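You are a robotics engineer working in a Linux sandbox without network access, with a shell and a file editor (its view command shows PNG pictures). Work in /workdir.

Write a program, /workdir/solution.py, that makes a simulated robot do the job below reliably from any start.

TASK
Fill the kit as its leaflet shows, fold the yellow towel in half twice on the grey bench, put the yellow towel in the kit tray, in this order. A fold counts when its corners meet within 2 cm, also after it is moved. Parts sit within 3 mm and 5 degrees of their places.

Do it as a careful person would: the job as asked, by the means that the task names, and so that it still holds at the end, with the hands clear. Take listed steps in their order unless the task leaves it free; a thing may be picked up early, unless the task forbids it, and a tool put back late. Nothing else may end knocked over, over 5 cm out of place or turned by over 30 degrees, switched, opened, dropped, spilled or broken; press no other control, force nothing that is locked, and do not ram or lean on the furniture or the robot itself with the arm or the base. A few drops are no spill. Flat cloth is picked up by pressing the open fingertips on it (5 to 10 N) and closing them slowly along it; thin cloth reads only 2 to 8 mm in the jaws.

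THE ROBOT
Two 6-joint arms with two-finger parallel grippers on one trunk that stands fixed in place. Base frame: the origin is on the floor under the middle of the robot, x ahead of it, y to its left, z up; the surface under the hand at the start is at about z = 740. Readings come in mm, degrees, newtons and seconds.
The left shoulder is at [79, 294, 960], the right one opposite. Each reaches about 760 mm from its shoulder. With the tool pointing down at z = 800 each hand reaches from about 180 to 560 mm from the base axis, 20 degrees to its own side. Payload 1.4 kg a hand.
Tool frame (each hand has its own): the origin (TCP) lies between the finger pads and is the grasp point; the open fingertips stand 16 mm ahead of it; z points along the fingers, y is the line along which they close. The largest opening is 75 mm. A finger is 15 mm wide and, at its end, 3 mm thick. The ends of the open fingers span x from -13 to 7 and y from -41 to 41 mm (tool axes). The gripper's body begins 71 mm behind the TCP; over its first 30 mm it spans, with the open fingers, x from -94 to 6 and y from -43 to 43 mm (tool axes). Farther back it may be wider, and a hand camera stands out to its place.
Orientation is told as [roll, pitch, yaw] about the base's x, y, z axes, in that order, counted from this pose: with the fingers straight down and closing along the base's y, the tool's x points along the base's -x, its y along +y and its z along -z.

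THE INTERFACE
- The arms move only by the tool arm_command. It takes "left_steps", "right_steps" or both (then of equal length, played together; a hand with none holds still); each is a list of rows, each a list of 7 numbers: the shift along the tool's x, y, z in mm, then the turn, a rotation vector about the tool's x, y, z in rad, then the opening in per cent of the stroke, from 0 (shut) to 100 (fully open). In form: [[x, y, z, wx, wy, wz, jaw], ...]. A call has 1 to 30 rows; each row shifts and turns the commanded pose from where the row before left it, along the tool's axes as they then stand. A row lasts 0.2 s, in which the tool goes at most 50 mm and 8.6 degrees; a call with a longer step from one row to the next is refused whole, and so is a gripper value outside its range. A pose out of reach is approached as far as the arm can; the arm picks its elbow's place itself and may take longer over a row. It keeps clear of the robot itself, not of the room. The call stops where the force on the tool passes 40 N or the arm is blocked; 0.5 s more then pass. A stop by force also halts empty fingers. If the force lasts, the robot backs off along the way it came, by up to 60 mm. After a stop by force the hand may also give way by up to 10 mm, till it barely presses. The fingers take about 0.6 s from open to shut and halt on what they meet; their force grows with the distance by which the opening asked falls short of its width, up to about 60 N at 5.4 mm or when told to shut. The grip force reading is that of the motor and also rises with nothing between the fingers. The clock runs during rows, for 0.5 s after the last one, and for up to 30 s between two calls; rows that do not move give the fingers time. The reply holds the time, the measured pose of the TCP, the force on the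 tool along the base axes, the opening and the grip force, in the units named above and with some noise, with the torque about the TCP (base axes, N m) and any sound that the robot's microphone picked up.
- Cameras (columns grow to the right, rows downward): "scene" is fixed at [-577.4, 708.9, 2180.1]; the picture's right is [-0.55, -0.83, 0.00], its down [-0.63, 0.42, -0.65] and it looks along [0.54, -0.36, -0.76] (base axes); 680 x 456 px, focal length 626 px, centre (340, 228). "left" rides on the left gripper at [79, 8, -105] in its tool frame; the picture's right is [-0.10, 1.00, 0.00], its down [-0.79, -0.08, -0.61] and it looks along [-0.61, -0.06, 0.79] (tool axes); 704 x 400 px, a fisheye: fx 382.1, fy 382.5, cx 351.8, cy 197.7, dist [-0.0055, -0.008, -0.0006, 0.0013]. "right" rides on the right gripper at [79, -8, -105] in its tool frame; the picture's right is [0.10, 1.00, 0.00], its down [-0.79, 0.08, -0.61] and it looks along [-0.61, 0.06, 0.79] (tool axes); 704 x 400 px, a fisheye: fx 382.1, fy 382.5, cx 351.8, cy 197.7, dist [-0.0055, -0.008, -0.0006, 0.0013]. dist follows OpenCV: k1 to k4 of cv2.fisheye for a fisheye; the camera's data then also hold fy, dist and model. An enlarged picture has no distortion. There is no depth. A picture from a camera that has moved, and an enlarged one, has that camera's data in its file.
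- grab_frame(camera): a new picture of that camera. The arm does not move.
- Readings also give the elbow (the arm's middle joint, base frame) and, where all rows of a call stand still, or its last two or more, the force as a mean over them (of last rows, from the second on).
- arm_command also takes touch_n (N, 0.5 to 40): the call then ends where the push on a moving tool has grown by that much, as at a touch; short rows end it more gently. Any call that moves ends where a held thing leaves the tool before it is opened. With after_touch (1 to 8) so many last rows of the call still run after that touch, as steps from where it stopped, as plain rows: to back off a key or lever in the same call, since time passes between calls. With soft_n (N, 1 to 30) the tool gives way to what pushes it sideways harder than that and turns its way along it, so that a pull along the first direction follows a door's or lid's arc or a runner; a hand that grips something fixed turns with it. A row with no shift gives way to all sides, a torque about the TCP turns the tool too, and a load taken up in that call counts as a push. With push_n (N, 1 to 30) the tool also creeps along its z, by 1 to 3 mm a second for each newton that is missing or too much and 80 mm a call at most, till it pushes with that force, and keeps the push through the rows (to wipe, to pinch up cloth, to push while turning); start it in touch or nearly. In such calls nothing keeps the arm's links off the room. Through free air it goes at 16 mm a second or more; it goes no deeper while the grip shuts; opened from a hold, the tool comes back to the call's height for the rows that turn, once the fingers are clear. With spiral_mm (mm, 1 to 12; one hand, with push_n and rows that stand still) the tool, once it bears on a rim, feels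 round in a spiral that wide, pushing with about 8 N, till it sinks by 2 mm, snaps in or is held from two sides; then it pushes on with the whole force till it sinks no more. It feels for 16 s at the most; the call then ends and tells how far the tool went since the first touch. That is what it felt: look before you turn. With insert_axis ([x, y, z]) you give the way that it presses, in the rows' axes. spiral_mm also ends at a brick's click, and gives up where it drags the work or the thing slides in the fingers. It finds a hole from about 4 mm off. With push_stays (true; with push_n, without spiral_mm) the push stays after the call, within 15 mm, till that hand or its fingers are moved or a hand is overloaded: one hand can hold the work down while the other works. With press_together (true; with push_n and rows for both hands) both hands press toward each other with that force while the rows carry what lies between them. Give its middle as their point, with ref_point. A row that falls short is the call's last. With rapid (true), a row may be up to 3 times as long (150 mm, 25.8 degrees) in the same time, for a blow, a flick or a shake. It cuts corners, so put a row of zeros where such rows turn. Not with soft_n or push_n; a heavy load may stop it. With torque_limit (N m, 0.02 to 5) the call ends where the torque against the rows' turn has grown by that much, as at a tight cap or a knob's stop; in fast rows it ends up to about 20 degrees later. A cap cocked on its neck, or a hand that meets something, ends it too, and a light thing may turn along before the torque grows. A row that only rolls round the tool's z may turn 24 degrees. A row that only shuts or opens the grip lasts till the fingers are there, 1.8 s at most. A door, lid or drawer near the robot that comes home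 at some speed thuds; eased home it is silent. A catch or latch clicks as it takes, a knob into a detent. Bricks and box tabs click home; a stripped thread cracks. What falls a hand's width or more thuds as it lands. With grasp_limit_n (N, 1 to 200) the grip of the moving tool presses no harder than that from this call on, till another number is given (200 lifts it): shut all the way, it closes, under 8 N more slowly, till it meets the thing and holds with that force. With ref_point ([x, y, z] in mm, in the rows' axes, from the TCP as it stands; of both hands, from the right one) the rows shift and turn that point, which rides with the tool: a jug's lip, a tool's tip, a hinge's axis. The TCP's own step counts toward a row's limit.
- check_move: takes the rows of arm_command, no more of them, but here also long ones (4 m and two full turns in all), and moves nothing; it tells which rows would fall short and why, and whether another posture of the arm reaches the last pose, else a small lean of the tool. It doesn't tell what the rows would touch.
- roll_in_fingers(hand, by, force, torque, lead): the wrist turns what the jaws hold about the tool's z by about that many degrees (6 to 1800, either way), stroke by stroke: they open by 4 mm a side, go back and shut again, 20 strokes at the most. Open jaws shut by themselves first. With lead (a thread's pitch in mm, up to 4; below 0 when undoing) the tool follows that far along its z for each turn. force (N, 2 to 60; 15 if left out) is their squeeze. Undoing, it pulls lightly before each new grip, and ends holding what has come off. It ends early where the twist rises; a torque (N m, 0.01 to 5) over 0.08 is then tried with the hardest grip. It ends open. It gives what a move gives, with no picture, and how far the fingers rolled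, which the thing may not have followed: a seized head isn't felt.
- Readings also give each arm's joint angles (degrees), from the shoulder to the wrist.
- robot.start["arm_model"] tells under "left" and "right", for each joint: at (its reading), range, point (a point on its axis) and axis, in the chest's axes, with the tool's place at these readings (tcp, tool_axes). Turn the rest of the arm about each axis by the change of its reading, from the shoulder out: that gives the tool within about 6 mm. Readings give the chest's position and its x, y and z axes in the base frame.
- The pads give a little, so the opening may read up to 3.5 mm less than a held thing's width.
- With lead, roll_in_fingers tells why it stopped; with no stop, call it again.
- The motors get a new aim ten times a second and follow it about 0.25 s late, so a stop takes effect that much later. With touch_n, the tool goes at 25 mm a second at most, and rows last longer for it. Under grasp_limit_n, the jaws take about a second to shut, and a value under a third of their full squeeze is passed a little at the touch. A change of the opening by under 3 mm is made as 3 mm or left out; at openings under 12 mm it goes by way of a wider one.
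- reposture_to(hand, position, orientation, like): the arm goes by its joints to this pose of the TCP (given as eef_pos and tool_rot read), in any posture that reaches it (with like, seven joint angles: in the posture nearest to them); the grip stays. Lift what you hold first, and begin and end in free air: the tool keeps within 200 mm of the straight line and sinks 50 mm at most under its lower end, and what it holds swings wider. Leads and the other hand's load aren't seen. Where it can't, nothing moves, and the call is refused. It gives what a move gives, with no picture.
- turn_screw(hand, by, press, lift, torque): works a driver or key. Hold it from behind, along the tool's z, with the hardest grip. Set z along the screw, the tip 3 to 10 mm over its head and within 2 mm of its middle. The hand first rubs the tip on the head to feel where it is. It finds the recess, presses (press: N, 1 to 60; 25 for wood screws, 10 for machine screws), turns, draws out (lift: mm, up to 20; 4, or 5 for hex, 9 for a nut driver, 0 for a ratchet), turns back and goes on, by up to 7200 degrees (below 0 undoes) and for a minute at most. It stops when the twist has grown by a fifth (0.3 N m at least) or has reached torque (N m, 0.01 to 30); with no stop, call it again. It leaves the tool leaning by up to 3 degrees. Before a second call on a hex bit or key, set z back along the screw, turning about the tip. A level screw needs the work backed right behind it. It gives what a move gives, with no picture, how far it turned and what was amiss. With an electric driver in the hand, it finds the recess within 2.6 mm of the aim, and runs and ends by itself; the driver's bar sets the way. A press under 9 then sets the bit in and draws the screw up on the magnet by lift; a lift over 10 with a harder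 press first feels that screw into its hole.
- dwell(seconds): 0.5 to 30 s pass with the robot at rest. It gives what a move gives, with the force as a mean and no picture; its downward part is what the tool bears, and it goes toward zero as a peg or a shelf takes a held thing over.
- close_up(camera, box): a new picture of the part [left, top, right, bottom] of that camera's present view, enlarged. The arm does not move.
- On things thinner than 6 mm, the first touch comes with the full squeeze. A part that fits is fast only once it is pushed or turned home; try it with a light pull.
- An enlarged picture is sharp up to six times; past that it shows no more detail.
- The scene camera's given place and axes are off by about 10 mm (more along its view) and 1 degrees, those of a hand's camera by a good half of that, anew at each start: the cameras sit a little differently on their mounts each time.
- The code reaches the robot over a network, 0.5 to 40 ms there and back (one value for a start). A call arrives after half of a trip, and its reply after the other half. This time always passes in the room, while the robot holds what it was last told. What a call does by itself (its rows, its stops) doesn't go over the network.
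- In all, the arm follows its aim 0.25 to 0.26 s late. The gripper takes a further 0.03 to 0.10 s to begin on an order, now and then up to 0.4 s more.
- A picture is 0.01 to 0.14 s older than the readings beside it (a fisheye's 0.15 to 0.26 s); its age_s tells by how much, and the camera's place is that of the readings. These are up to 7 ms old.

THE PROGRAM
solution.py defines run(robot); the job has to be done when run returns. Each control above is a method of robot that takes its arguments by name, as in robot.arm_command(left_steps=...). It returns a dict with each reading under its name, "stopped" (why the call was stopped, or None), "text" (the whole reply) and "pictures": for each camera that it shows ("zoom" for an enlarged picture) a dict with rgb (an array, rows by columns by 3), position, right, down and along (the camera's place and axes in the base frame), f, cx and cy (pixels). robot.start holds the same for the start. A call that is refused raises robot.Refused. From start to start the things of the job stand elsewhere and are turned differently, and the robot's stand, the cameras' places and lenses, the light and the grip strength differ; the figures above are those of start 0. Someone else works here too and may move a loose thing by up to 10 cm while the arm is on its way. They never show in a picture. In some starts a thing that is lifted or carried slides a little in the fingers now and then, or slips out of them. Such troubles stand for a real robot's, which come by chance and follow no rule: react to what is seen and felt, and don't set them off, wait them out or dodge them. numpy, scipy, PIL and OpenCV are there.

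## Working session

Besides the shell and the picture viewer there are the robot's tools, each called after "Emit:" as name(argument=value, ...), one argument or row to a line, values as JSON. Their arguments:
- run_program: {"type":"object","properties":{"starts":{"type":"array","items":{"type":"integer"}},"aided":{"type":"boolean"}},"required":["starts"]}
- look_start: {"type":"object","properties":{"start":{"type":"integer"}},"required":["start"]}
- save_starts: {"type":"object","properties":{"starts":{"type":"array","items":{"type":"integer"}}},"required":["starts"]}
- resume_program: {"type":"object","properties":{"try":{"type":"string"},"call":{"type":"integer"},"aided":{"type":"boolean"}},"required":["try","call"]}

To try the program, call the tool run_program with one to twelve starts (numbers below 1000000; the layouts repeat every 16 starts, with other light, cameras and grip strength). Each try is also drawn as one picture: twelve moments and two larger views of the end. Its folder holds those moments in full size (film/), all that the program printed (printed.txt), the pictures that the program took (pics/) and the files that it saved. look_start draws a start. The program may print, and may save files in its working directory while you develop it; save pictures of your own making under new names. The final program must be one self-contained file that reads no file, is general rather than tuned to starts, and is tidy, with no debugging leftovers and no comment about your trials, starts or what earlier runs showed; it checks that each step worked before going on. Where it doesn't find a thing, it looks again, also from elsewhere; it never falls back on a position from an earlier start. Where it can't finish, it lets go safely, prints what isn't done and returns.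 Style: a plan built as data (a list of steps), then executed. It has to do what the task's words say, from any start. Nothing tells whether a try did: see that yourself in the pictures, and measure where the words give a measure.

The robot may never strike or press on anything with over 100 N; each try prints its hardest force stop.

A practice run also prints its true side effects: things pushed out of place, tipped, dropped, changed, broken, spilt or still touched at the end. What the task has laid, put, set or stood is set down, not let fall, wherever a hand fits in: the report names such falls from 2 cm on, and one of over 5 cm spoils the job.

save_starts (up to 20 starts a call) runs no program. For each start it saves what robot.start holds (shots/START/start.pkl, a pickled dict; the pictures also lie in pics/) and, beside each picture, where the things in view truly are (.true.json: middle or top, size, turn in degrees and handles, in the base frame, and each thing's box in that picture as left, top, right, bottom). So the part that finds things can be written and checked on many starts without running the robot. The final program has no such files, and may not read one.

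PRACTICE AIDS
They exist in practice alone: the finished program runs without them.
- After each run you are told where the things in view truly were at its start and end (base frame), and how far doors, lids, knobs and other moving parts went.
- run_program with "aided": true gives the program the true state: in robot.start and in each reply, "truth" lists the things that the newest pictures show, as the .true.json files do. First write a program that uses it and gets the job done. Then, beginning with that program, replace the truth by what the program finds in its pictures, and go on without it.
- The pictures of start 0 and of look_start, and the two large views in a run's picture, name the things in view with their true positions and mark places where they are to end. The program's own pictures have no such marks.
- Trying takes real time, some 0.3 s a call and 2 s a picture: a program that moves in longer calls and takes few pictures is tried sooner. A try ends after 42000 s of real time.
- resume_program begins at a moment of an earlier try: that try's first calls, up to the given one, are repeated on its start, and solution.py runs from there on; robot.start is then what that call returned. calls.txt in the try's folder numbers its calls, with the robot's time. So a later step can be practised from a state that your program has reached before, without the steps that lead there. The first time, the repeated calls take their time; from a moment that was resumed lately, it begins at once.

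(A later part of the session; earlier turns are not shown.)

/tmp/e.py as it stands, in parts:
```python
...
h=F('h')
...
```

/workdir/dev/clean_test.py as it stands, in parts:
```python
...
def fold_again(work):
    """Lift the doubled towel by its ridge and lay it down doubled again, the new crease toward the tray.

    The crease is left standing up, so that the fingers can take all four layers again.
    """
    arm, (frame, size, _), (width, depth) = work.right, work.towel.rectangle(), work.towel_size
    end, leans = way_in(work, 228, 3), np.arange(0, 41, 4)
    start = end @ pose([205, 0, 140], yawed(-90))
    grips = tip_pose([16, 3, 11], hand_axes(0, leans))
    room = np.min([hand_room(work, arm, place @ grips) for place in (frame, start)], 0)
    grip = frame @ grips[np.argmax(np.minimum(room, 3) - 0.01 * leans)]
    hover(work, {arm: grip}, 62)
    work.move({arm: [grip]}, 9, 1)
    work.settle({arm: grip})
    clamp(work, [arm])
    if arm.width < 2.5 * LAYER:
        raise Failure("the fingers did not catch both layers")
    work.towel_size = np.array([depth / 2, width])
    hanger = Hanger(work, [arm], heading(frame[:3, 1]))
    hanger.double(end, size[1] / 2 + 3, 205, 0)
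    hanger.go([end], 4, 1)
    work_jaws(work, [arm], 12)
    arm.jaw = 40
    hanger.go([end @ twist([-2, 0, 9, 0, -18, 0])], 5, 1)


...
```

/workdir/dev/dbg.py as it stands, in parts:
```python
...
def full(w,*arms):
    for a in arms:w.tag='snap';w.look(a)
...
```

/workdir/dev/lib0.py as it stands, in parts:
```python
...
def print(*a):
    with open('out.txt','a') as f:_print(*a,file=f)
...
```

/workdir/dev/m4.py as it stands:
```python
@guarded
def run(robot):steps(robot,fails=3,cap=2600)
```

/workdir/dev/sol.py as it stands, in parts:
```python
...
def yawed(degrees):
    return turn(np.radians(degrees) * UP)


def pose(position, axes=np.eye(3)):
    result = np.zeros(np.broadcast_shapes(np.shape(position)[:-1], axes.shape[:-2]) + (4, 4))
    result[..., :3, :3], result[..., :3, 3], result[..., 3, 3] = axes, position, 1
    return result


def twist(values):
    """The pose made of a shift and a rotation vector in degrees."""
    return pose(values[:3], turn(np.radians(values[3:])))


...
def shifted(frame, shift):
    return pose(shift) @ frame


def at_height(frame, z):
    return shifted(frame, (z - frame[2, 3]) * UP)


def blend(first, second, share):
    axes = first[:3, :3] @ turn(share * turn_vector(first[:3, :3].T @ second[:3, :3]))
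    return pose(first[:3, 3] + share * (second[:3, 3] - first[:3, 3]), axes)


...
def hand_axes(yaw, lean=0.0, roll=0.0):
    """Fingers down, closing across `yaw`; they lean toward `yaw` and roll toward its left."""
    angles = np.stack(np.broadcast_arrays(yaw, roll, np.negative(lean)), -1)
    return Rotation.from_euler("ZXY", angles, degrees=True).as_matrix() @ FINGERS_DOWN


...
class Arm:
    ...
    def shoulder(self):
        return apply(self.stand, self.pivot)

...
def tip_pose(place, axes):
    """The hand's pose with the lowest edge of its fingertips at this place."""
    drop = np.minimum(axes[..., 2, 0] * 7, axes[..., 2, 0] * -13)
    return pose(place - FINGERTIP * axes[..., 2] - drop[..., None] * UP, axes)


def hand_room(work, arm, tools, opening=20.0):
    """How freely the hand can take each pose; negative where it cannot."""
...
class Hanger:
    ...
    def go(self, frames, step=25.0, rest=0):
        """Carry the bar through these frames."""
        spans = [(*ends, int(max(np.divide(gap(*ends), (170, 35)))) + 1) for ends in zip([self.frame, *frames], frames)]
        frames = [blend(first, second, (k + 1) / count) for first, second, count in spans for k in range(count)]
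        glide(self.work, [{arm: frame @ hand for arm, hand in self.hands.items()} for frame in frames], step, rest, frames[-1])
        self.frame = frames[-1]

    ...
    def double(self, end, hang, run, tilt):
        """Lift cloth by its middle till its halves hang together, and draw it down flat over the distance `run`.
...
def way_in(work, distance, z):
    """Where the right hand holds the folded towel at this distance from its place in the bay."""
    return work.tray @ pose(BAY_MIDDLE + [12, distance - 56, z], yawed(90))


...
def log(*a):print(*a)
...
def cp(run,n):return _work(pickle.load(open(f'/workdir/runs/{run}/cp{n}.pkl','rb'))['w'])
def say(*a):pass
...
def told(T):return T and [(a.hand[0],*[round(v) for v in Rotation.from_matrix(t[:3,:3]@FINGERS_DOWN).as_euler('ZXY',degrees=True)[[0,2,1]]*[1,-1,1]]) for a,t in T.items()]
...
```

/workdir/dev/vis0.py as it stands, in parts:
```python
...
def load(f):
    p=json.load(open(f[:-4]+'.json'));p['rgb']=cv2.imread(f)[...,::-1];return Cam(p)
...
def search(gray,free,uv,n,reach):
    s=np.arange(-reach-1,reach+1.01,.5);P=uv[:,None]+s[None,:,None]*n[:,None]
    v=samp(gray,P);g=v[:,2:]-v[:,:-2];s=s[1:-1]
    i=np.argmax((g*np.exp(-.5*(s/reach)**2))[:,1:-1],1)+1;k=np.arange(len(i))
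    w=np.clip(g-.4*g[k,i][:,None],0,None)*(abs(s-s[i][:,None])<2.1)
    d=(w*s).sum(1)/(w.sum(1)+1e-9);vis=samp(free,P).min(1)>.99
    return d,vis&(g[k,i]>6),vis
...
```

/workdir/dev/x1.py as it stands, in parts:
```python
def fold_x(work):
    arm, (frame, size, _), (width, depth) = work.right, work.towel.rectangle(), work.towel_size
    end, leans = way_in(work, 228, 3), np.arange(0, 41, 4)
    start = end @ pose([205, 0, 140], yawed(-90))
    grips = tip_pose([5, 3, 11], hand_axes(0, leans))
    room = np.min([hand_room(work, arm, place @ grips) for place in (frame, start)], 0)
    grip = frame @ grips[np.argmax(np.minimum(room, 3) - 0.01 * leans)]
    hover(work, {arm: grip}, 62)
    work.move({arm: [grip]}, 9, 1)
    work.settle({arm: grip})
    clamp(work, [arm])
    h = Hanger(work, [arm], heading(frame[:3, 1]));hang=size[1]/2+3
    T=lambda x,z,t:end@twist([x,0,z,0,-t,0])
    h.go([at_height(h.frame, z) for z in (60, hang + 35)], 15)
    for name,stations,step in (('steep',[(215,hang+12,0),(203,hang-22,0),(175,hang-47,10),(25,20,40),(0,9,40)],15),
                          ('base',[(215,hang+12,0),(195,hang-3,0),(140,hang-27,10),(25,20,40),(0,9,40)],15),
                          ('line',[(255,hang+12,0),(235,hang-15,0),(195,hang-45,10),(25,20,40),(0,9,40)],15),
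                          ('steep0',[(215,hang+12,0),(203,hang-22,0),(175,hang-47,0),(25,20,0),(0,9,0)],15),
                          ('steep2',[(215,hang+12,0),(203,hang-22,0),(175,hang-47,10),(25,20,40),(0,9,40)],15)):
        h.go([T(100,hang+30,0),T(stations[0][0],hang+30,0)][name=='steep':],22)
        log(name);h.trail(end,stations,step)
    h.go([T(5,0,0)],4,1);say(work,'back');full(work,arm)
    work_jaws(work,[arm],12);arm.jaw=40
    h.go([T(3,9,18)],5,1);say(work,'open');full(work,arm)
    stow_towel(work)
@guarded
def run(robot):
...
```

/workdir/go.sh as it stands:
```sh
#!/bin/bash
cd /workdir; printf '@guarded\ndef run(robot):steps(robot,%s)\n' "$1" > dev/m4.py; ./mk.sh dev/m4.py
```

```bash
cd /workdir && cat > dev/y1.py <<'EOF'
exec(open('/workdir/dev/sol.py').read())
import glob,re
for s in (87,88,89,90,91,92,93,94,95,96):
    n=max(int(re.search(r'cp(\d+)',f)[1]) for f in glob.glob(f'/workdir/runs/171_start{s}/cp*.pkl') if pickle.load(open(f,'rb'))['k']<19)
    w=cp(f'171_start{s}',n);arm=w.right;end=way_in(w,228,3);L=np.arange(0,57,4);g=tip_pose([11,3,11],hand_axes(0,L))
    g0=pose([0,0,0],yawed(-90))@g
    print(s,(end[:2,3]-arm.shoulder[:2]).round(),[[int(L[np.argmax(hand_room(w,arm,end@pose([r,0,z])@g0)>3)]) for r in(205,230,255)] for z in (140,170)])
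EOF
python3 dev/y1.py; grep -h "lifted \['r'[^l]*\] \[\[" runs/1{69,71}_*/out.txt | cut -c1-150; grep -h " grip " runs/1{69,71}_*/out.txt | cut -c1-50
```

```text
87 [500. 117.] [[44, 48, 52], [44, 48, 56]]
88 [408. 117.] [[24, 28, 32], [28, 32, 36]]
89 [393.  74.] [[12, 16, 24], [16, 20, 24]]
90 [449.  76.] [[28, 32, 36], [28, 32, 40]]
91 [505.  76.] [[36, 40, 44], [40, 44, 48]]
92 [397.  74.] [[16, 20, 24], [20, 24, 28]]
93 [447.  73.] [[24, 28, 32], [28, 32, 36]]
94 [437.  77.] [[24, 28, 32], [28, 32, 36]]
95 [501.  76.] [[36, 40, 44], [40, 44, 48]]
96 [454. 115.] [[32, 36, 44], [36, 40, 44]]
471: lifted ['r', -2, 38, -1] [[545., 235., 199.], [-2., 1., 178.]] [[-14,-64,35],[-5,-61,31],[-1,-62,27],[9,-58,36]]
524: lifted ['r', 2, 40, 0] [[570., 220., 207.], [-4., -1., 168.]] [[20,-59,35],[-23,-60,38],[-13,-61,30],[13,-56,31]]
489: lifted ['r', 1, 24, 0] [[559., 207., 202.], [0., -2., 180.]] [[-1,-64,34],[-10,-67,38],[25,-61,43],[0,-58,36]]
744: lifted ['r', 1, 16, 1] [[550., 187., 198.], [-1., 1., 183.]] [[-10,-62,47],[0,-52,36],[9,-51,36],[12,-63,50]]
462: lifted ['r', 1, 15, -1] [[559., 187., 204.], [-0., 3., 177.]] [[16,-50,31],[18,-58,41],[-16,-91,66],[-7,-80,53]]
603: lifted ['r', -2, 27, -1] [[551., 239., 204.], [-3., -0., 176.]] [[-9,-58,27],[-11,-58,39],[27,-57,37],[5,-56,27]]
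483: lifted ['r', 0, 24, -1] [[557., 197., 211.], [-2., -0., 180.]] [[-22,-67,39],[-9,-60,33],[-2,-63,33],[10,-64,39]]
484: lifted ['r', 0, 14, -1] [[541., 215., 204.], [-1., 2., 166.]] [[12,-55,41],[-17,-52,52],[-3,-59,35],[12,-57,34]]
439: lifted ['r', 0, 35, -1] [[558., 232., 204.], [-1., 1., 175.]] [[0,-63,33],[6,-52,23],[10,-50,22],[21,-58,29]]
582: lifted ['r', 0, 16, -1] [[559., 210., 202.], [-2., -6., 168.]] [[2,-69,40],[-28,-66,45],[-7,-63,33],[-2,-62,34]]
600: lifted ['r', 0, 27, -1] [[567., 214., 208.], [-0., -2., 168.]] [[-11,-65,39],[13,-53,31],[25,-68,45],[-15,-60,39]]
560: lifted ['r', -1, 32, 0] [[561., 222., 203.], [-0., -3., 179.]] [[-4,-65,37],[2,-60,33],[10,-63,33],[19,-62,43]]
469: grip ['r', -2, 40, 0] [16. 2. 15.] [[87,-126,
522: grip ['r', 2, 40, 0] [18. 3. 17.] [[83,119,8]
487: grip ['r', 1, 24, 0] [16. 2. 12.] [[78,-128,1
742: grip ['r', 1, 16, 0] [18. 4. 14.] [[83,-123,3
460: grip ['r', 1, 16, 0] [17. 2. 12.] [[80,135,1]
601: grip ['r', -2, 28, 0] [18. 2. 14.] [[80,-130,
481: grip ['r', 0, 24, 0] [18. 4. 14.] [[84,-128,4
482: grip ['r', 0, 16, 0] [17. 3. 13.] [[85,116,3]
437: grip ['r', 0, 36, 0] [17. 3. 15.] [[84,-124,5
580: grip ['r', 1, 16, 0] [17. 3. 14.] [[83,119,2]
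598: grip ['r', 1, 28, 0] [17. 2. 12.] [[85,-114,2
558: grip ['r', -1, 32, 0] [16. 2. 14.] [[85,-128,
```

```bash
cd /workdir && ./ed <<'EOF'
F('i').rep('255, np.arange(0, 41, 4)','250, np.arange(0, 45, 4)')
EOF
./go.sh 'fails=3,cap=2600'
```

```text
(no output)
```

Emit:
run_program(
  starts=[146,99,100,101,102,103,104,105,108,110,111,113],
  aided=true,
)

```text
start 146: the program ran to its end; ended at 1681 s after 667 calls; force stops 0; side effects: none; picture: runs/179_start146/film.png
truly, at the start (base frame, mm): red plum stamp middle [108.0, -607.0, 760.0], turned -100.0 degrees; blue wave stamp middle [163.0, -573.0, 760.0], turned -99.0 degrees; green pine stamp middle [55.0, -700.0, 760.0], turned -9.0 degrees; purple iris stamp middle [230.0, -596.0, 760.0], turned 93.0 degrees; red ink jar middle [49.0, -541.0, 760.0], turned 155.0 degrees; blue ink jar middle [270.0, -676.0, 760.0], turned 75.0 degrees; green ink jar middle [122.0, -505.0, 760.0], turned -170.0 degrees; yellow towel middle [475.0, -167.0, 760.0], its own corners [[499.0, -188.0, 742.0], [404.0, -223.0, 752.0], [433.0, -208.0, 785.0], [522.0, -24.0, 741.0]], 28% lying open; grey bench top [470.0, -357.0, 740.0], turned 45.0 degrees; kit tray top [279.0, -427.0, 745.0], turned 45.0 degrees; kit tray middle [240.0, -389.0, 753.0], turned -135.0 degrees
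truly, at the end (base frame, mm): red plum stamp middle [-39.0, -493.0, 765.0], turned -135.0 degrees; blue wave stamp middle [-76.0, -530.0, 765.0], turned -135.0 degrees; green pine stamp middle [-113.0, -567.0, 765.0], turned -135.0 degrees; purple iris stamp middle [-151.0, -602.0, 765.0], turned -135.0 degrees; red ink jar middle [-13.0, -539.0, 765.0], turned 75.0 degrees; blue ink jar middle [-58.0, -585.0, 765.0], turned 175.0 degrees; green ink jar middle [-105.0, -629.0, 765.0], turned 165.0 degrees; yellow towel middle [410.0, -169.0, 752.0], its own corners [[556.0, -207.0, 744.0], [357.0, -337.0, 741.0], [372.0, -47.0, 742.0], [379.0, 8.0, 745.0]], 44% lying open; grey bench top [470.0, -357.0, 740.0], turned 45.0 degrees; kit tray top [38.0, -683.0, 745.0], turned 45.0 degrees; kit tray middle [0.0, -645.0, 753.0], turned -135.0 degrees; kit leaflet middle [531.0, -540.0, 873.0], turned -124.0 degrees

start 99: the program ran to its end; ended at 1704 s after 774 calls; force stops 0; side effects: none; picture: runs/179_start99/film.png
truly, at the start (base frame, mm): red plum stamp middle [469.0, -462.0, 760.0], turned 153.0 degrees; blue wave stamp middle [343.0, -427.0, 760.0], turned -110.0 degrees; green pine stamp middle [434.0, -355.0, 760.0], turned -116.0 degrees; purple iris stamp middle [275.0, -371.0, 760.0], turned -157.0 degrees; red ink jar middle [602.0, -404.0, 760.0], turned 125.0 degrees; blue ink jar middle [350.0, -339.0, 760.0], turned 105.0 degrees; green ink jar middle [608.0, -285.0, 760.0], turned 156.0 degrees; yellow towel middle [365.0, 190.0, 760.0], its own corners [[384.0, 218.0, 741.0], [400.0, 116.0, 745.0], [392.0, 127.0, 783.0], [249.0, 248.0, 741.0]], 27% lying open; grey bench top [535.0, 30.0, 740.0], turned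 90.0 degrees; kit tray top [449.0, -155.0, 745.0], turned 90.0 degrees; kit tray middle [395.0, -155.0, 753.0], turned -90.0 degrees
truly, at the end (base frame, mm): red plum stamp middle [257.0, -86.0, 765.0], turned -88.0 degrees; blue wave stamp middle [259.0, -138.0, 765.0], turned -88.0 degrees; green pine stamp middle [260.0, -190.0, 765.0], turned -88.0 degrees; purple iris stamp middle [262.0, -242.0, 765.0], turned -88.0 degrees; red ink jar middle [309.0, -99.0, 765.0], turned -136.0 degrees; blue ink jar middle [311.0, -163.0, 765.0], turned 162.0 degrees; green ink jar middle [312.0, -227.0, 765.0], turned -109.0 degrees; yellow towel middle [457.0, -165.0, 749.0], its own corners [[522.0, -79.0, 747.0], [528.0, -83.0, 746.0], [528.0, -84.0, 753.0], [510.0, -98.0, 749.0]], 26% lying open; grey bench top [535.0, 30.0, 740.0], turned 90.0 degrees; kit tray top [450.0, -158.0, 745.0], turned 92.0 degrees

start 100: the program ran to its end; ended at 1767 s after 731 calls; force stops 0; side effects: none; picture: runs/179_start100/film.png
truly, at the start (base frame, mm): red plum stamp middle [222.0, -255.0, 760.0], turned -29.0 degrees; blue wave stamp middle [512.0, -288.0, 760.0], turned -136.0 degrees; green pine stamp middle [409.0, -389.0, 760.0], turned -167.0 degrees; purple iris stamp middle [223.0, -311.0, 760.0], turned 173.0 degrees; red ink jar middle [353.0, -318.0, 760.0], turned -147.0 degrees; blue ink jar middle [319.0, -389.0, 760.0], turned -154.0 degrees; green ink jar middle [565.0, -317.0, 760.0], turned -4.0 degrees; yellow towel middle [437.0, 305.0, 761.0], its own corners [[471.0, 307.0, 741.0], [433.0, 221.0, 749.0], [431.0, 230.0, 781.0], [374.0, 445.0, 741.0]], 29% lying open; grey bench top [535.0, 80.0, 740.0], turned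 90.0 degrees; kit tray top [449.0, -105.0, 745.0], turned 90.0 degrees; kit tray middle [395.0, -105.0, 753.0], turned -90.0 degrees
truly, at the end (base frame, mm): red plum stamp middle [265.0, -315.0, 765.0], turned -90.0 degrees; blue wave stamp middle [265.0, -367.0, 765.0], turned -90.0 degrees; green pine stamp middle [264.0, -419.0, 765.0], turned -90.0 degrees; purple iris stamp middle [264.0, -472.0, 765.0], turned -90.0 degrees; red ink jar middle [315.0, -329.0, 765.0], turned -162.0 degrees; blue ink jar middle [315.0, -393.0, 765.0], turned -110.0 degrees; green ink jar middle [315.0, -458.0, 765.0], turned 85.0 degrees; yellow towel middle [421.0, 67.0, 743.0], its own corners [[295.0, 210.0, 743.0], [293.0, -85.0, 741.0], [558.0, -92.0, 741.0], [581.0, 210.0, 755.0]], 79% lying open; grey bench top [535.0, 80.0, 740.0], turned 90.0 degrees; kit tray top [455.0, -394.0, 745.0], turned 90.0 degrees; kit tray middle [401.0, -394.0, 753.0], turned -90.0 degrees

start 101: the program ran to its end; ended at 1954 s after 754 calls; force stops 0; side effects: none; picture: runs/179_start101/film.png
truly, at the start (base frame, mm): red plum stamp middle [360.0, -205.0, 760.0], turned 173.0 degrees; blue wave stamp middle [273.0, -396.0, 760.0], turned -114.0 degrees; green pine stamp middle [244.0, -330.0, 760.0], turned 126.0 degrees; purple iris stamp middle [524.0, -206.0, 760.0], turned -83.0 degrees; red ink jar middle [461.0, -218.0, 760.0], turned -39.0 degrees; blue ink jar middle [389.0, -298.0, 760.0], turned 16.0 degrees; green ink jar middle [490.0, -306.0, 760.0], turned -45.0 degrees; yellow towel middle [417.0, 367.0, 758.0], its own corners [[447.0, 371.0, 741.0], [404.0, 270.0, 746.0], [405.0, 291.0, 772.0], [363.0, 505.0, 741.0]],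 28% lying open; grey bench top [535.0, 130.0, 740.0], turned 90.0 degrees; kit tray top [449.0, -55.0, 745.0], turned 90.0 degrees; kit tray middle [395.0, -55.0, 753.0], turned -90.0 degrees; kit leaflet middle [687.0, 28.0, 873.0], turned -88.0 degrees
truly, at the end (base frame, mm): red plum stamp middle [265.0, -315.0, 765.0], turned -91.0 degrees; blue wave stamp middle [265.0, -368.0, 765.0], turned -90.0 degrees; green pine stamp middle [263.0, -420.0, 765.0], turned -91.0 degrees; purple iris stamp middle [263.0, -472.0, 765.0], turned -90.0 degrees; red ink jar middle [315.0, -331.0, 765.0], turned -130.0 degrees; blue ink jar middle [315.0, -394.0, 765.0], turned -75.0 degrees; green ink jar middle [314.0, -459.0, 765.0], turned -91.0 degrees; yellow towel middle [418.0, 72.0, 743.0], its own corners [[350.0, -97.0, 747.0], [583.0, -69.0, 741.0], [523.0, 257.0, 741.0], [289.0, 196.0, 757.0]], 73% lying open; grey bench top [535.0, 130.0, 740.0], turned 90.0 degrees; kit tray top [454.0, -396.0, 745.0], turned 89.0 degrees; kit tray middle [400.0, -395.0, 753.0], turned -91.0 degrees; kit leaflet middle [687.0, 28.0, 873.0], turned -88.0 degrees

start 102: the program ran to its end; ended at 1157 s after 513 calls; force stops 0; side effects: none; picture: runs/179_start102/film.png
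truly, at the start (base frame, mm): red plum stamp middle [323.0, -384.0, 760.0], turned 69.0 degrees; blue wave stamp middle [600.0, -374.0, 760.0], turned -72.0 degrees; green pine stamp middle [373.0, -404.0, 760.0], turned 176.0 degrees; purple iris stamp middle [329.0, -480.0, 760.0], turned 167.0 degrees; red ink jar middle [482.0, -445.0, 760.0], turned 16.0 degrees; blue ink jar middle [387.0, -516.0, 760.0], turned 17.0 degrees; green ink jar middle [554.0, -443.0, 760.0], turned 67.0 degrees; yellow towel middle [415.0, 136.0, 760.0], its own corners [[443.0, 154.0, 741.0], [408.0, 50.0, 752.0], [431.0, 61.0, 792.0], [341.0, 261.0, 741.0]], 26% lying open; grey bench top [585.0, -20.0, 740.0], turned 90.0 degrees; kit tray top [499.0, -205.0, 745.0], turned 90.0 degrees; kit tray middle [445.0, -205.0, 753.0], turned -90.0 degrees
truly, at the end (base frame, mm): red plum stamp middle [304.0, -135.0, 765.0], turned -88.0 degrees; blue wave stamp middle [305.0, -187.0, 765.0], turned -88.0 degrees; green pine stamp middle [306.0, -238.0, 765.0], turned -88.0 degrees; purple iris stamp middle [308.0, -292.0, 765.0], turned -88.0 degrees; red ink jar middle [354.0, -148.0, 765.0], turned -30.0 degrees; blue ink jar middle [356.0, -211.0, 765.0], turned -56.0 degrees; green ink jar middle [358.0, -275.0, 765.0], turned -171.0 degrees; yellow towel middle [501.0, -212.0, 749.0], its own corners [[579.0, -140.0, 746.0], [568.0, -126.0, 747.0], [571.0, -127.0, 753.0], [567.0, -130.0, 754.0]], 26% lying open; grey bench top [585.0, -20.0, 740.0], turned 90.0 degrees; kit tray top [496.0, -207.0, 745.0], turned 92.0 degrees

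start 103: the program ran to its end; ended at 1112 s after 500 calls; force stops 0; side effects: none; picture: runs/179_start103/film.png
truly, at the start (base frame, mm): red plum stamp middle [451.0, -370.0, 760.0], turned 154.0 degrees; blue wave stamp middle [568.0, -199.0, 760.0], turned -55.0 degrees; green pine stamp middle [654.0, -255.0, 760.0], turned 27.0 degrees; purple iris stamp middle [410.0, -156.0, 760.0], turned -72.0 degrees; red ink jar middle [733.0, -231.0, 760.0], turned -146.0 degrees; blue ink jar middle [548.0, -281.0, 760.0], turned 126.0 degrees; green ink jar middle [435.0, -262.0, 760.0], turned 105.0 degrees; yellow towel middle [435.0, 380.0, 759.0], its own corners [[459.0, 392.0, 741.0], [424.0, 290.0, 741.0], [448.0, 324.0, 782.0], [360.0, 477.0, 741.0]], 24% lying open; grey bench top [635.0, 180.0, 740.0], turned 90.0 degrees; kit tray top [549.0, -5.0, 745.0], turned 90.0 degrees; kit tray middle [495.0, -5.0, 753.0], turned -90.0 degrees
truly, at the end (base frame, mm): red plum stamp middle [361.0, 67.0, 765.0], turned -89.0 degrees; blue wave stamp middle [363.0, 15.0, 765.0], turned -89.0 degrees; green pine stamp middle [363.0, -37.0, 765.0], turned -89.0 degrees; purple iris stamp middle [363.0, -90.0, 765.0], turned -89.0 degrees; red ink jar middle [412.0, 54.0, 765.0], turned -161.0 degrees; blue ink jar middle [413.0, -10.0, 765.0], turned 51.0 degrees; green ink jar middle [414.0, -75.0, 765.0], turned -179.0 degrees; yellow towel middle [558.0, -20.0, 749.0], its own corners [[639.0, 49.0, 746.0], [631.0, 59.0, 747.0], [636.0, 59.0, 748.0], [637.0, 53.0, 749.0]], 26% lying open; grey bench top [635.0, 180.0, 740.0], turned 90.0 degrees; kit tray top [552.0, -9.0, 745.0], turned 91.0 degrees

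start 104: the program ran to its end; ended at 1726 s after 676 calls; force stops 0; side effects: none; picture: runs/179_start104/film.png
truly, at the start (base frame, mm): red plum stamp middle [343.0, -158.0, 760.0], turned 76.0 degrees; blue wave stamp middle [552.0, -302.0, 760.0], turned 144.0 degrees; green pine stamp middle [519.0, -199.0, 760.0], turned -107.0 degrees; purple iris stamp middle [243.0, -331.0, 760.0], turned -58.0 degrees; red ink jar middle [257.0, -247.0, 760.0], turned 100.0 degrees; blue ink jar middle [355.0, -340.0, 760.0], turned -173.0 degrees; green ink jar middle [413.0, -175.0, 760.0], turned 115.0 degrees; yellow towel middle [368.0, 375.0, 763.0], its own corners [[394.0, 387.0, 743.0], [395.0, 290.0, 752.0], [360.0, 301.0, 776.0], [282.0, 472.0, 741.0]], 25% lying open; grey bench top [535.0, 180.0, 740.0], turned 90.0 degrees; kit tray top [449.0, -5.0, 745.0], turned 90.0 degrees; kit tray middle [395.0, -5.0, 753.0], turned -90.0 degrees; kit leaflet middle [724.0, -58.0, 873.0], turned -85.0 degrees
truly, at the end (base frame, mm): red plum stamp middle [264.0, -276.0, 765.0], turned -90.0 degrees; blue wave stamp middle [264.0, -329.0, 765.0], turned -90.0 degrees; green pine stamp middle [263.0, -381.0, 765.0], turned -90.0 degrees; purple iris stamp middle [263.0, -433.0, 765.0], turned -90.0 degrees; red ink jar middle [314.0, -291.0, 765.0], turned 100.0 degrees; blue ink jar middle [314.0, -354.0, 765.0], turned -53.0 degrees; green ink jar middle [315.0, -419.0, 765.0], turned 85.0 degrees; yellow towel middle [426.0, 54.0, 745.0], its own corners [[541.0, -98.0, 745.0], [325.0, -67.0, 743.0], [291.0, 222.0, 741.0], [570.0, 175.0, 758.0]], 77% lying open; grey bench top [535.0, 180.0, 740.0], turned 90.0 degrees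; kit tray top [454.0, -355.0, 745.0], turned 90.0 degrees; kit tray middle [400.0, -355.0, 753.0], turned -90.0 degrees

start 105: the program ran to its end; ended at 1904 s after 817 calls; force stops 0; side effects: none; picture: runs/179_start105/film.png
truly, at the start (base frame, mm): red plum stamp middle [506.0, -339.0, 760.0], turned -142.0 degrees; blue wave stamp middle [296.0, -207.0, 760.0], turned 104.0 degrees; green pine stamp middle [530.0, -241.0, 760.0], turned 134.0 degrees; purple iris stamp middle [349.0, -208.0, 760.0], turned -15.0 degrees; red ink jar middle [324.0, -272.0, 760.0], turned -88.0 degrees; blue ink jar middle [428.0, -254.0, 760.0], turned 73.0 degrees; green ink jar middle [313.0, -339.0, 760.0], turned -12.0 degrees; yellow towel middle [367.0, 284.0, 762.0], its own corners [[390.0, 289.0, 741.0], [382.0, 202.0, 741.0], [358.0, 213.0, 796.0], [301.0, 408.0, 741.0]], 28% lying open; grey bench top [535.0, 130.0, 740.0], turned 90.0 degrees; kit tray top [449.0, -55.0, 745.0], turned 90.0 degrees; kit tray middle [395.0, -55.0, 753.0], turned -90.0 degrees
truly, at the end (base frame, mm): red plum stamp middle [262.0, 21.0, 765.0], turned -90.0 degrees; blue wave stamp middle [262.0, -31.0, 765.0], turned -90.0 degrees; green pine stamp middle [261.0, -83.0, 765.0], turned -90.0 degrees; purple iris stamp middle [260.0, -136.0, 765.0], turned -90.0 degrees; red ink jar middle [311.0, 6.0, 765.0], turned -78.0 degrees; blue ink jar middle [312.0, -57.0, 765.0], turned 71.0 degrees; green ink jar middle [311.0, -122.0, 765.0], turned 26.0 degrees; yellow towel middle [460.0, -63.0, 749.0], its own corners [[538.0, 6.0, 746.0], [528.0, 20.0, 746.0], [534.0, 17.0, 747.0], [530.0, 15.0, 757.0]], 26% lying open; kit tray top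 [451.0, -58.0, 745.0], turned 90.0 degrees

start 108: the program ran to its end; ended at 1655 s after 693 calls; force stops 0; side effects: none; picture: runs/179_start108/film.png
truly, at the start (base frame, mm): red plum stamp middle [544.0, -384.0, 760.0], turned -145.0 degrees; blue wave stamp middle [236.0, -366.0, 760.0], turned -152.0 degrees; green pine stamp middle [437.0, -390.0, 760.0], turned 10.0 degrees; purple iris stamp middle [486.0, -334.0, 760.0], turned -20.0 degrees; red ink jar middle [313.0, -261.0, 760.0], turned 162.0 degrees; blue ink jar middle [334.0, -370.0, 760.0], turned -70.0 degrees; green ink jar middle [480.0, -277.0, 760.0], turned 2.0 degrees; yellow towel middle [368.0, 324.0, 759.0], its own corners [[394.0, 341.0, 741.0], [380.0, 239.0, 746.0], [397.0, 271.0, 793.0], [275.0, 432.0, 741.0]], 26% lying open; grey bench top [535.0, 80.0, 740.0], turned 90.0 degrees; kit tray top [449.0, -105.0, 745.0], turned 90.0 degrees; kit tray middle [395.0, -105.0, 753.0], turned -90.0 degrees
truly, at the end (base frame, mm): red plum stamp middle [259.0, -30.0, 765.0], turned -89.0 degrees; blue wave stamp middle [259.0, -83.0, 765.0], turned -89.0 degrees; green pine stamp middle [260.0, -135.0, 765.0], turned -89.0 degrees; red ink jar middle [310.0, -43.0, 765.0], turned -115.0 degrees; blue ink jar middle [311.0, -108.0, 765.0], turned 40.0 degrees; yellow towel middle [457.0, -114.0, 749.0], its own corners [[541.0, -42.0, 747.0], [538.0, -42.0, 749.0], [539.0, -49.0, 756.0], [539.0, -48.0, 746.0]], 26% lying open; grey bench top [535.0, 80.0, 740.0], turned 90.0 degrees; kit tray top [451.0, -105.0, 745.0], turned 91.0 degrees

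start 110: the program ran to its end; ended at 1910 s after 793 calls; force stops 0; side effects: none; picture: runs/179_start110/film.png
truly, at the start (base frame, mm): red plum stamp middle [508.0, -364.0, 760.0], turned 20.0 degrees; blue wave stamp middle [716.0, -202.0, 760.0], turned -113.0 degrees; green pine stamp middle [366.0, -326.0, 760.0], turned -123.0 degrees; purple iris stamp middle [332.0, -246.0, 760.0], turned 19.0 degrees; red ink jar middle [454.0, -298.0, 760.0], turned 61.0 degrees; blue ink jar middle [425.0, -220.0, 760.0], turned 34.0 degrees; green ink jar middle [284.0, -323.0, 760.0], turned 16.0 degrees; yellow towel middle [472.0, 237.0, 761.0], its own corners [[501.0, 253.0, 742.0], [480.0, 156.0, 746.0], [487.0, 171.0, 790.0], [400.0, 325.0, 741.0]], 25% lying open; grey bench top [585.0, 130.0, 740.0], turned 90.0 degrees; kit tray top [499.0, -55.0, 745.0], turned 90.0 degrees; kit tray middle [445.0, -55.0, 753.0], turned -90.0 degrees; kit leaflet middle [743.0, 60.0, 873.0], turned -88.0 degrees
truly, at the end (base frame, mm): red plum stamp middle [310.0, 18.0, 765.0], turned -90.0 degrees; blue wave stamp middle [311.0, -34.0, 765.0], turned -90.0 degrees; green pine stamp middle [311.0, -86.0, 765.0], turned -90.0 degrees; purple iris stamp middle [312.0, -138.0, 765.0], turned -90.0 degrees; red ink jar middle [361.0, 4.0, 765.0], turned 163.0 degrees; blue ink jar middle [362.0, -60.0, 765.0], turned -85.0 degrees; green ink jar middle [363.0, -123.0, 765.0], turned 62.0 degrees; yellow towel middle [498.0, -80.0, 750.0], its own corners [[570.0, 3.0, 749.0], [568.0, 5.0, 750.0], [570.0, 0.0, 757.0], [573.0, -10.0, 746.0]], 26% lying open; grey bench top [585.0, 130.0, 740.0], turned 90.0 degrees; kit tray top [502.0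, -58.0, 745.0], turned 90.0 degrees

start 111: the program ran to its end; ended at 1625 s after 693 calls; force stops 0; side effects: none; picture: runs/179_start111/film.png
truly, at the start (base frame, mm): red plum stamp middle [614.0, -334.0, 760.0], turned -79.0 degrees; blue wave stamp middle [350.0, -277.0, 760.0], turned 97.0 degrees; green pine stamp middle [711.0, -236.0, 760.0], turned -129.0 degrees; purple iris stamp middle [368.0, -354.0, 760.0], turned -96.0 degrees; red ink jar middle [537.0, -265.0, 760.0], turned 67.0 degrees; blue ink jar middle [427.0, -309.0, 760.0], turned 27.0 degrees; green ink jar middle [475.0, -469.0, 760.0], turned 50.0 degrees; yellow towel middle [439.0, 262.0, 761.0], its own corners [[463.0, 266.0, 741.0], [458.0, 172.0, 743.0], [462.0, 208.0, 787.0], [337.0, 334.0, 741.0]], 27% lying open; grey bench top [635.0, 80.0, 740.0], turned 90.0 degrees; kit tray top [549.0, -105.0, 745.0], turned 90.0 degrees; kit tray middle [495.0, -105.0, 753.0], turned -90.0 degrees
truly, at the end (base frame, mm): red plum stamp middle [362.0, -31.0, 765.0], turned -90.0 degrees; blue wave stamp middle [361.0, -84.0, 765.0], turned -90.0 degrees; green pine stamp middle [362.0, -135.0, 765.0], turned -88.0 degrees; purple iris stamp middle [362.0, -187.0, 765.0], turned -89.0 degrees; red ink jar middle [413.0, -45.0, 765.0], turned -7.0 degrees; blue ink jar middle [413.0, -109.0, 765.0], turned -18.0 degrees; green ink jar middle [413.0, -173.0, 765.0], turned 110.0 degrees; yellow towel middle [557.0, -109.0, 748.0], its own corners [[631.0, -27.0, 746.0], [635.0, -35.0, 746.0], [632.0, -35.0, 751.0], [631.0, -28.0, 748.0]], 27% lying open; grey bench top [635.0, 80.0, 740.0], turned 90.0 degrees; kit tray top [552.0, -107.0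, 745.0], turned 90.0 degrees

start 113: the program ran to its end; ended at 952 s after 436 calls; force stops 0; side effects: none; picture: runs/179_start113/film.png
truly, at the start (base frame, mm): red plum stamp middle [551.0, -199.0, 760.0], turned -67.0 degrees; blue wave stamp middle [334.0, -167.0, 760.0], turned 156.0 degrees; green pine stamp middle [480.0, -362.0, 760.0], turned -59.0 degrees; purple iris stamp middle [310.0, -283.0, 760.0], turned 82.0 degrees; red ink jar middle [302.0, -226.0, 760.0], turned -63.0 degrees; blue ink jar middle [540.0, -277.0, 760.0], turned -150.0 degrees; green ink jar middle [447.0, -282.0, 760.0], turned 86.0 degrees; yellow towel middle [399.0, 375.0, 759.0], its own corners [[425.0, 394.0, 741.0], [435.0, 286.0, 743.0], [425.0, 311.0, 793.0], [273.0, 464.0, 741.0]], 28% lying open; grey bench top [535.0, 180.0, 740.0], turned 90.0 degrees; kit tray top [449.0, -5.0, 745.0], turned 90.0 degrees; kit tray middle [395.0, -5.0, 753.0], turned -90.0 degrees
truly, at the end (base frame, mm): red plum stamp middle [258.0, 66.0, 765.0], turned -89.0 degrees; blue wave stamp middle [259.0, 13.0, 765.0], turned -89.0 degrees; red ink jar middle [309.0, 53.0, 765.0], turned -110.0 degrees; green ink jar middle [312.0, -76.0, 765.0], turned -18.0 degrees; yellow towel middle [453.0, -16.0, 749.0], its own corners [[519.0, 67.0, 746.0], [508.0, 77.0, 748.0], [513.0, 75.0, 748.0], [518.0, 67.0, 759.0]], 27% lying open; grey bench top [535.0, 180.0, 740.0], turned 90.0 degrees; kit tray top [450.0, -8.0, 745.0], turned 91.0 degrees
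```

```bash
cd /workdir; python3 sm.py ^179; python3 dev/w17.py ^179
```

```text
179_start100 .3 T .37 H268 .32 H199 .33 H296 .35 T .42 H284 .4 H172 .48 H285 .44 T .47 H320 .43 H213 .78 S332x310/7 S331x311/7 FLIP H245 <<667:the towel does not lie flat>> .72 H251 .76 S248x305/17 S264x305/17 <<730:the towel does not lie flat>> t2676
179_start101 .29 T .43 H174 .74 H226 .75 H211 .87 S307x286/14 S314x298/5 S311x298/6 S313x301/5 S313x300/7 <<433:the towel does not lie flat>> .88 H226 .66 H232 .72 H234 .78 S284x291/22 S315x299/9 S313x297/7 S316x299/4 S314x297/7 <<593:the towel does not lie flat>> .89 H252 .87 S312x300/7 S305x320/13 Rb S315x332/10 FLIP H270 <<693:the towel does not lie flat>> .57 H185 .74 H239 .72 <<753:753: FAIL spread the towel CAP>> t2657
179_start102 Rb Rb Rb .26 T .48 H332 .49 H202 .73 S306x327/21 S312x330/15 S311x331/6 F1@426(154x337/5 e9,11) F2@472(90x161/5 e24) TRAY@491(169x159/5 e18) t1470
179_start103 .24 T .49 H260 .42 H218 .72 H264 .84 S311x333/9 F1@416(157x334/3 e5,7) F2@457(112x155/4 e20) TRAY@475(151x157/8 e14) t1475
179_start104 .25 T .47 H334 .51 H258 .67 H260 .72 H262 .75 S285x323/41 S283x331/15 S302x332/8 F1@467(154x331/10 e5,66) <<468:the towel's corners do not meet>> .48 H223 .36 H206 .34 H271 .6 T .37 H265 .32 T .51 H123 .67 H235 .77 t2746
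179_start105 .27 T .45 H319 .41 H196 .45 H335 .39 T .48 H273 .52 H204 .64 H246 .8 S248x322/20 S301x327/19 S294x324/12 S307x319/12 S308x325/8 <<649:the towel does not lie flat>> .95 H254 .86 S310x333/6 F1@733(156x334/4 e2,8) F2@775(95x155/6 e24) TRAY@794(167x157/7 e17) t2532
179_start108 .26 T .58 H254 .75 S274x325/30 S307x327/8 F1@370(154x340/11 e8,22) <<371:the towel's corners do not meet>> .5 H229 .43 H197 .42 x H209 .64 T .39 H282 .38 H206 .73 S332x313/10 S333x315/5 F1@607(168x312/6 e12,26) F2@650(86x168/2 e19) TRAY@669(162x167/5 e12) t2347
179_start110 R .26 T .43 H297 .41 H166 .32 T .31 T .56 H131 .67 H185 .83 H248 .78 S290x308/29 S284x304/23 <<505:the towel does not lie flat>> .79 H232 .78 S251x304/13 S256x300/17 <<568:the towel does not lie flat>> .73 H235 .75 S248x304/18 S329x317/7 U F1@704(167x320/4 e9,17) F2@749(104x168/2 e26) TRAY@768(146x166/8 e18) t2767
179_start111 <<238:room to set the stamp down>> STOP@239: .27 T .43 H300 .38 H238 .77 S309x331/11 S309x332/10 S312x329/12 FLIP H264 <<501:the towel does not lie flat>> .67 H262 .77 S231x317/31 S302x311/22 S311x333/5 F1@607(157x336/3 e3,4) F2@653(98x157/3 e22) TRAY@671(173x159/6 e9) t2004
179_start113 .28 T .63 H245 .85 S310x333/10 S309x331/9 F1@351(158x335/3 e3,8) F2@395(89x159/6 e20) TRAY@413(158x159/8 e18) t1215
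179_start146 .24 T .35 H143 .59 H184 .63 H183 .64 T .4 H285 .48 H227 .79 S314x335/17 S312x334/7 F1@513(157x342/17 e18,19) <<514:the towel's corners do not meet>> .49 H229 .35 H255 .42 H226 .43 T .36 H248 .42 <<666:666: FAIL spread the towel CAP>> t2630
179_start99 .26 T .47 H259 .58 H198 .73 H243 .88 S312x330/13 S314x334/11 S315x333/10 FLIP H277 <<601:the towel does not lie flat>> .62 H264 .75 S274x324/14 S310x330/6 F1@690(157x336/6 e6,25) F2@732(87x157/4 e23) TRAY@750(170x162/7 e24) t2148
179/102  3 | bench   3, -2,-1   0, -2,-5  12,-20,-5 e23 | tray   5,  3,-1   2,  4,-7  13,-10,-8 e18
179/103  3 | bench  -2,  6,-1  -7,  6,-3   1,-12,-3 e19 | tray  -2,  5,-1  -7,  6,-2   1, -5,-3 e13
179/105  3 | bench   2,  2,-8  -4,  4,-9  10,-15,-9 e23 | tray   5,  2,-10  -1,  5,-11   9, -9,-11 e17
179/108  2 | bench  -9,  1,-15   6,  3,-17   4, -8,-17 e19 | tray  -1,  8,-7   2,  7,-9  -1,  1,-10 e11
179/110  2 | bench  -3,  3,-8   0, -1,-9   2,-23,-9 e26 | tray  -3,  5,-8  -1,  2,-8   2,-12,-11 e17
179/111  2 | bench  -1,  5,-1   0,  4,-3   8,-15,-3 e22 | tray  -1,  7,-3   0,  8,-5   3,  0,-5 e 9
179/113  3 | bench  -7, 10,-11 -12, 10,-12  -1, -5,-12 e19 | tray  -5,  8,-10 -10, 10,-11   1,  0,-13 e17
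179/99   2 | bench -18,-14,-2  -4,  2,-6   4, -9,-6 e22 | tray -18,-15,-4  -5,  3,-6   1, -1,-7 e23
hung [[-4.0, -13.5, -7.0], [-1.0, -25.5, -10.0], [-1.0, -28.0, 0.5]] [[7.7, 6.4, 7.0], [4.0, 8.1, 4.2], [3.9, 8.7, 5.1]]
laid [[-2.0, 3.5, -5.0], [-2.5, 4.5, -7.0], [3.5, -11.5, -7.5]] [[6.5, 7.2, 5.2], [5.3, 3.8, 4.5], [4.2, 5.0, 4.6]]
bench [[-2.5, 2.5, -5.0], [-2.0, 3.5, -7.5], [4.0, -13.5, -7.5]] [[6.4, 6.7, 5.1], [5.1, 3.6, 4.5], [4.3, 5.7, 4.5]]
tray [[-1.5, 5.0, -5.5], [-1.0, 5.5, -7.5], [1.5, -3.0, -9.0]] [[6.7, 7.1, 3.5], [4.1, 2.5, 2.9], [4.5, 4.9, 3.2]]
```

```bash
cd /workdir && ./ed <<'EOF'
f=F('i')
f.rep('250, np.arange(0, 45, 4)','205, np.arange(0, 41, 4)')
f.rep('tip_pose([11, 3, 11]','tip_pose([16, 3, 11]')
f.rep('hanger.double(end @ pose([-5, 0, 0]), size[1] / 2 + 3, run, 40)','hanger.double(end, size[1] / 2 + 3, run, 0)')
EOF
python3 - <<'EOF'
s=open('dev/x1.py').read()
s=s.replace('tip_pose([5, 3, 11]','tip_pose([16, 3, 11]')
a=s.index("    for name,stations");b=s.index("@guarded")
s=s[:a]+'''    B=[(205,hang+12),(185,hang-3),(130,hang-27),(20,18),(0,9)]
    V=[('cw',[end@twist([x,0,z,0,0,-30]) for x,z in B]),
       ('ccw',[end@twist([x,0,z,0,0,30]) for x,z in B]),
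       ('rollup',[end@twist([x,0,z,-25*(z>50),0,0]) for x,z in B]),
       ('rim',[end@twist([x,0,z,0,0,0]) for x,z in((-150,hang+25),(-120,hang),(-60,hang-35),(20,70),(100,35),(140,9))]),
       ('base',[end@twist([x,0,z,0,0,0]) for x,z in B])]
    for k,(name,frames) in enumerate(V):
        h.go([at_height(blend(h.frame,frames[0],.4 if name!='rim' else 0),hang+35),at_height(frames[0],hang+35)][k==0:],22)
        log(name);h.go(frames[:1],22,4);say(work,'hung');h.go(frames[1:],15,1);say(work,'laid');full(work,arm)
    h.go([end@twist([-10,0,9,0,0,-35])],8,1);say(work,'twist')
    h.go([end@twist([-10,0,9,0,0,0])],8,1);say(work,'untwist')
'''+s[b:]
open('dev/x1.py','w').write(s)
EOF
./mk.sh dev/x1.py; awk -F: '$1>=205 && $1<=262' runs/179_start111/out.txt | cut -c1-220; grep -h -B2 -A2 REACH runs/179_start110/out.txt | cut -c1-220
```

```text
207:  down 2 [-1.4 -0.7 9.8] [-0.3 1.2 4.] [0.1 1.4 -1.5] [1.0, 1.0]
212:  seated 180, 0.98 0.5 1.0 0.91, 40, 0.21
212: plan seats ['r', -39, 52, 4]
214: take stamp 84 [216.9 -129.9] False [-4, -2, 0, 0, 0, 0], 0.62, 0.84
219:  hold [1 0 -4 0 0 0] 0.57 0.8 tray 158, 0.79
221:  hold [0 0 0 0 0 0] 0.61 0.93 tray 83, 0.51
224: refind right [-0.9 -1.8 0.5] -0.12
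226:  hold [0 0 0 0 0 0] 0.69 0.82 tray 167, 0.83
228:  hold [0 0 0 0 0 0] 0.59 0.87 tray 67, 0.41
231: refind right [-0.2 -1.5 0.5] -0.08
233:  hold [0 0 0 0 0 0] 0.59 0.8 tray 153, 0.75
235:  hold [2 0 -2 0 6 0] 0.58 0.83 tray 70, 0.46
238: refind right [0.2 -1.8 1.4] -0.18
238: FAIL put the stamps in their pockets there is no room to set the stamp down
239: STOP stopped in row 26 right hand: the force on the tool changed by as much as was asked; the commanded pose now lies on the row's line, as far along as the tool got
242: CP next 5 fill_pockets t 446.3 387
199: plan resting_places ['r', 56, 52, -4]
201: take stamp -131 [273. -145.1] False [-2, -12, 4, 0, 0, 0], 0.58, 0.79
205: REACH ['right hand n: row 2 row 2: the arm is stretched; short by 12.0 mm and 0.0 degrees']
205: RESYNC 225.84, 28.73
218: plan seats ['r', -58, 0, 0]
```

Emit:
resume_program(
  try="171_start91",
  call=429,
  aided=true,
)

```text
start 91: the program ran to its end; ended at 1012 s after 30 calls; force stops 0; side effects: kit towel is still touched; picture: runs/180_start91/film.png
truly, at the start (base frame, mm): red plum stamp middle [572.0, -308.0, 760.0], turned -174.0 degrees; blue wave stamp middle [640.0, -223.0, 760.0], turned 39.0 degrees; green pine stamp middle [423.0, -368.0, 760.0], turned 5.0 degrees; purple iris stamp middle [440.0, -276.0, 760.0], turned 77.0 degrees; red ink jar middle [359.0, -236.0, 760.0], turned 89.0 degrees; blue ink jar middle [669.0, -369.0, 760.0], turned 170.0 degrees; green ink jar middle [510.0, -262.0, 760.0], turned -135.0 degrees; yellow towel middle [484.0, 264.0, 761.0], its own corners [[507.0, 295.0, 741.0], [512.0, 177.0, 745.0], [497.0, 196.0, 800.0], [373.0, 349.0, 741.0]], 26% lying open; grey bench top [635.0, 130.0, 740.0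], turned 90.0 degrees; kit tray top [549.0, -55.0, 745.0], turned 90.0 degrees; kit tray middle [495.0, -55.0, 753.0], turned -90.0 degrees
truly, at the end (base frame, mm): red plum stamp middle [365.0, -318.0, 765.0], turned -90.0 degrees; blue wave stamp middle [365.0, -370.0, 765.0], turned -91.0 degrees; green pine stamp middle [366.0, -421.0, 765.0], turned -90.0 degrees; purple iris stamp middle [364.0, -473.0, 765.0], turned -90.0 degrees; red ink jar middle [416.0, -333.0, 765.0], turned -131.0 degrees; blue ink jar middle [415.0, -395.0, 765.0], turned -177.0 degrees; green ink jar middle [416.0, -460.0, 765.0], turned -92.0 degrees; yellow towel middle [566.0, -180.0, 747.0], its own corners [[664.0, -139.0, 741.0], [652.0, -119.0, 741.0], [654.0, -116.0, 742.0], [647.0, -115.0, 746.0]], 24% lying open; grey bench top [635.0, 130.0, 740.0], turned 90.0 degrees; kit tray top [555.0, -397.0, 745.0], turned 90.0 degrees; kit tray middle [501.0, -396.0, 753.0], turned -90.0 degrees; kit leaflet middle [816.0, -100.0, 873.0], turned -90.0 degrees
```

```bash
cd /workdir; grep -v " bar " runs/180*/out.txt | cut -c1-200
```

```text
436: pinch 'r', 4.6
438: cw
439: hung 0.0/39.5N z204 4.3/10.6N z163 [130,5,23] [[-6,13,-10],[-7,16,-12],[5,23,-3]] SPREAD 24
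440: laid 0.0/39.2N z204 4.6/11.3N z19 [167,-73,1] [[-8,27,0],[1,23,1],[6,21,4]] SPREAD 28
442: ccw
443: hung 0.0/39.5N z204 4.3/10.1N z158 [123,67,16] [[-9,-8,-11],[-15,-3,-12],[-16,15,-3]] SPREAD 25
444: laid 0.0/39.3N z204 4.3/10.4N z18 [118,-39,1] [[-35,18,0],[-35,18,2],[-35,16,4]] SPREAD 39
446: rollup
447: hung 0.0/39.5N z204 4.3/9.7N z159 [163,63,46] [[-4,-4,-14],[-3,1,-14],[0,14,-3]] SPREAD 21
448: laid 0.0/38.8N z204 4.3/10.2N z20 [165,-69,2] [[-32,40,0],[-39,45,0],[-44,42,4]] SPREAD 61
450: rim
451: hung 0.0/38.8N z204 4.3/10.5N z176 [136,-314,33] [[-11,-3,-11],[-15,1,-12],[-10,12,-5]] SPREAD 19
452: laid 0.0/39.6N z204 4.3/10.8N z17 [149,-158,5] [[-12,-10,-2],[-15,-10,-3],[-14,1,-4]] SPREAD 18
454: base
455: hung 0.0/38.4N z204 4.3/10.3N z157 [134,29,15] [[-8,-3,-10],[-10,3,-11],[-10,12,-5]] SPREAD 16
456: laid 0.0/38.8N z204 4.3/10.8N z21 [141,-43,1] [[-16,17,0],[-15,20,1],[-22,20,4]] SPREAD 30
458: twist 0.0/39.1N z204 4.3/10.3N z19 [171,-84,1] [[-11,20,0],[-9,23,1],[-16,25,5]] SPREAD 30
459: untwist 0.0/39.3N z204 4.3/10.1N z18 [169,-84,1] [[-12,20,0],[-10,23,1],[-17,24,5]] SPREAD 30
459: real time 166
```

```bash
cd /workdir && python3 - <<'EOF'
s=open('dev/x1.py').read()
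a=s.index("    V=[");b=s.index("@guarded")
s=s[:a]+'''    end=shifted(end,[-70,0,0])
    V=[(f'roll{r}',[end@twist([x,0,z,r*(z>50),0,0]) for x,z in B]) for r in (12,6,18,0,12)]
    for k,(name,frames) in enumerate(V):
        h.go([at_height(blend(h.frame,frames[0],.4),hang+35),at_height(frames[0],hang+35)][k==0:],22)
        h.go(frames[:1],22,4);log(name,told({arm:arm.tool}));say(work,'hung');h.go(frames[1:],15,1);say(work,'laid');full(work,arm)
'''+s[b:]
open('dev/x1.py','w').write(s)
EOF
./mk.sh dev/x1.py
```

```text
(no output)
```

Emit:
resume_program(
  try="171_start91",
  call=429,
  aided=true,
)

```text
start 91: the program ran to its end; ended at 1007 s after 28 calls; force stops 0; side effects: kit towel is still touched; picture: runs/181_start91/film.png
truly, at the start (base frame, mm): red plum stamp middle [572.0, -308.0, 760.0], turned -174.0 degrees; blue wave stamp middle [640.0, -223.0, 760.0], turned 39.0 degrees; green pine stamp middle [423.0, -368.0, 760.0], turned 5.0 degrees; purple iris stamp middle [440.0, -276.0, 760.0], turned 77.0 degrees; red ink jar middle [359.0, -236.0, 760.0], turned 89.0 degrees; blue ink jar middle [669.0, -369.0, 760.0], turned 170.0 degrees; green ink jar middle [510.0, -262.0, 760.0], turned -135.0 degrees; yellow towel middle [484.0, 264.0, 761.0], its own corners [[507.0, 295.0, 741.0], [512.0, 177.0, 745.0], [497.0, 196.0, 800.0], [373.0, 349.0, 741.0]], 26% lying open; grey bench top [635.0, 130.0, 740.0], turned 90.0 degrees; kit tray top [549.0, -55.0, 745.0], turned 90.0 degrees; kit tray middle [495.0, -55.0, 753.0], turned -90.0 degrees
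truly, at the end (base frame, mm): red plum stamp middle [365.0, -318.0, 765.0], turned -90.0 degrees; blue wave stamp middle [365.0, -370.0, 765.0], turned -91.0 degrees; green pine stamp middle [366.0, -421.0, 765.0], turned -90.0 degrees; purple iris stamp middle [364.0, -473.0, 765.0], turned -90.0 degrees; red ink jar middle [416.0, -333.0, 765.0], turned -131.0 degrees; blue ink jar middle [415.0, -395.0, 765.0], turned -177.0 degrees; green ink jar middle [416.0, -460.0, 765.0], turned -92.0 degrees; yellow towel middle [481.0, -162.0, 747.0], its own corners [[552.0, -88.0, 741.0], [547.0, -76.0, 743.0], [549.0, -75.0, 744.0], [549.0, -77.0, 746.0]], 23% lying open; grey bench top [635.0, 130.0, 740.0], turned 90.0 degrees; kit tray top [555.0, -397.0, 745.0], turned 90.0 degrees; kit tray middle [501.0, -396.0, 753.0], turned -90.0 degrees; kit leaflet middle [816.0, -100.0, 873.0], turned -90.0 degrees
```

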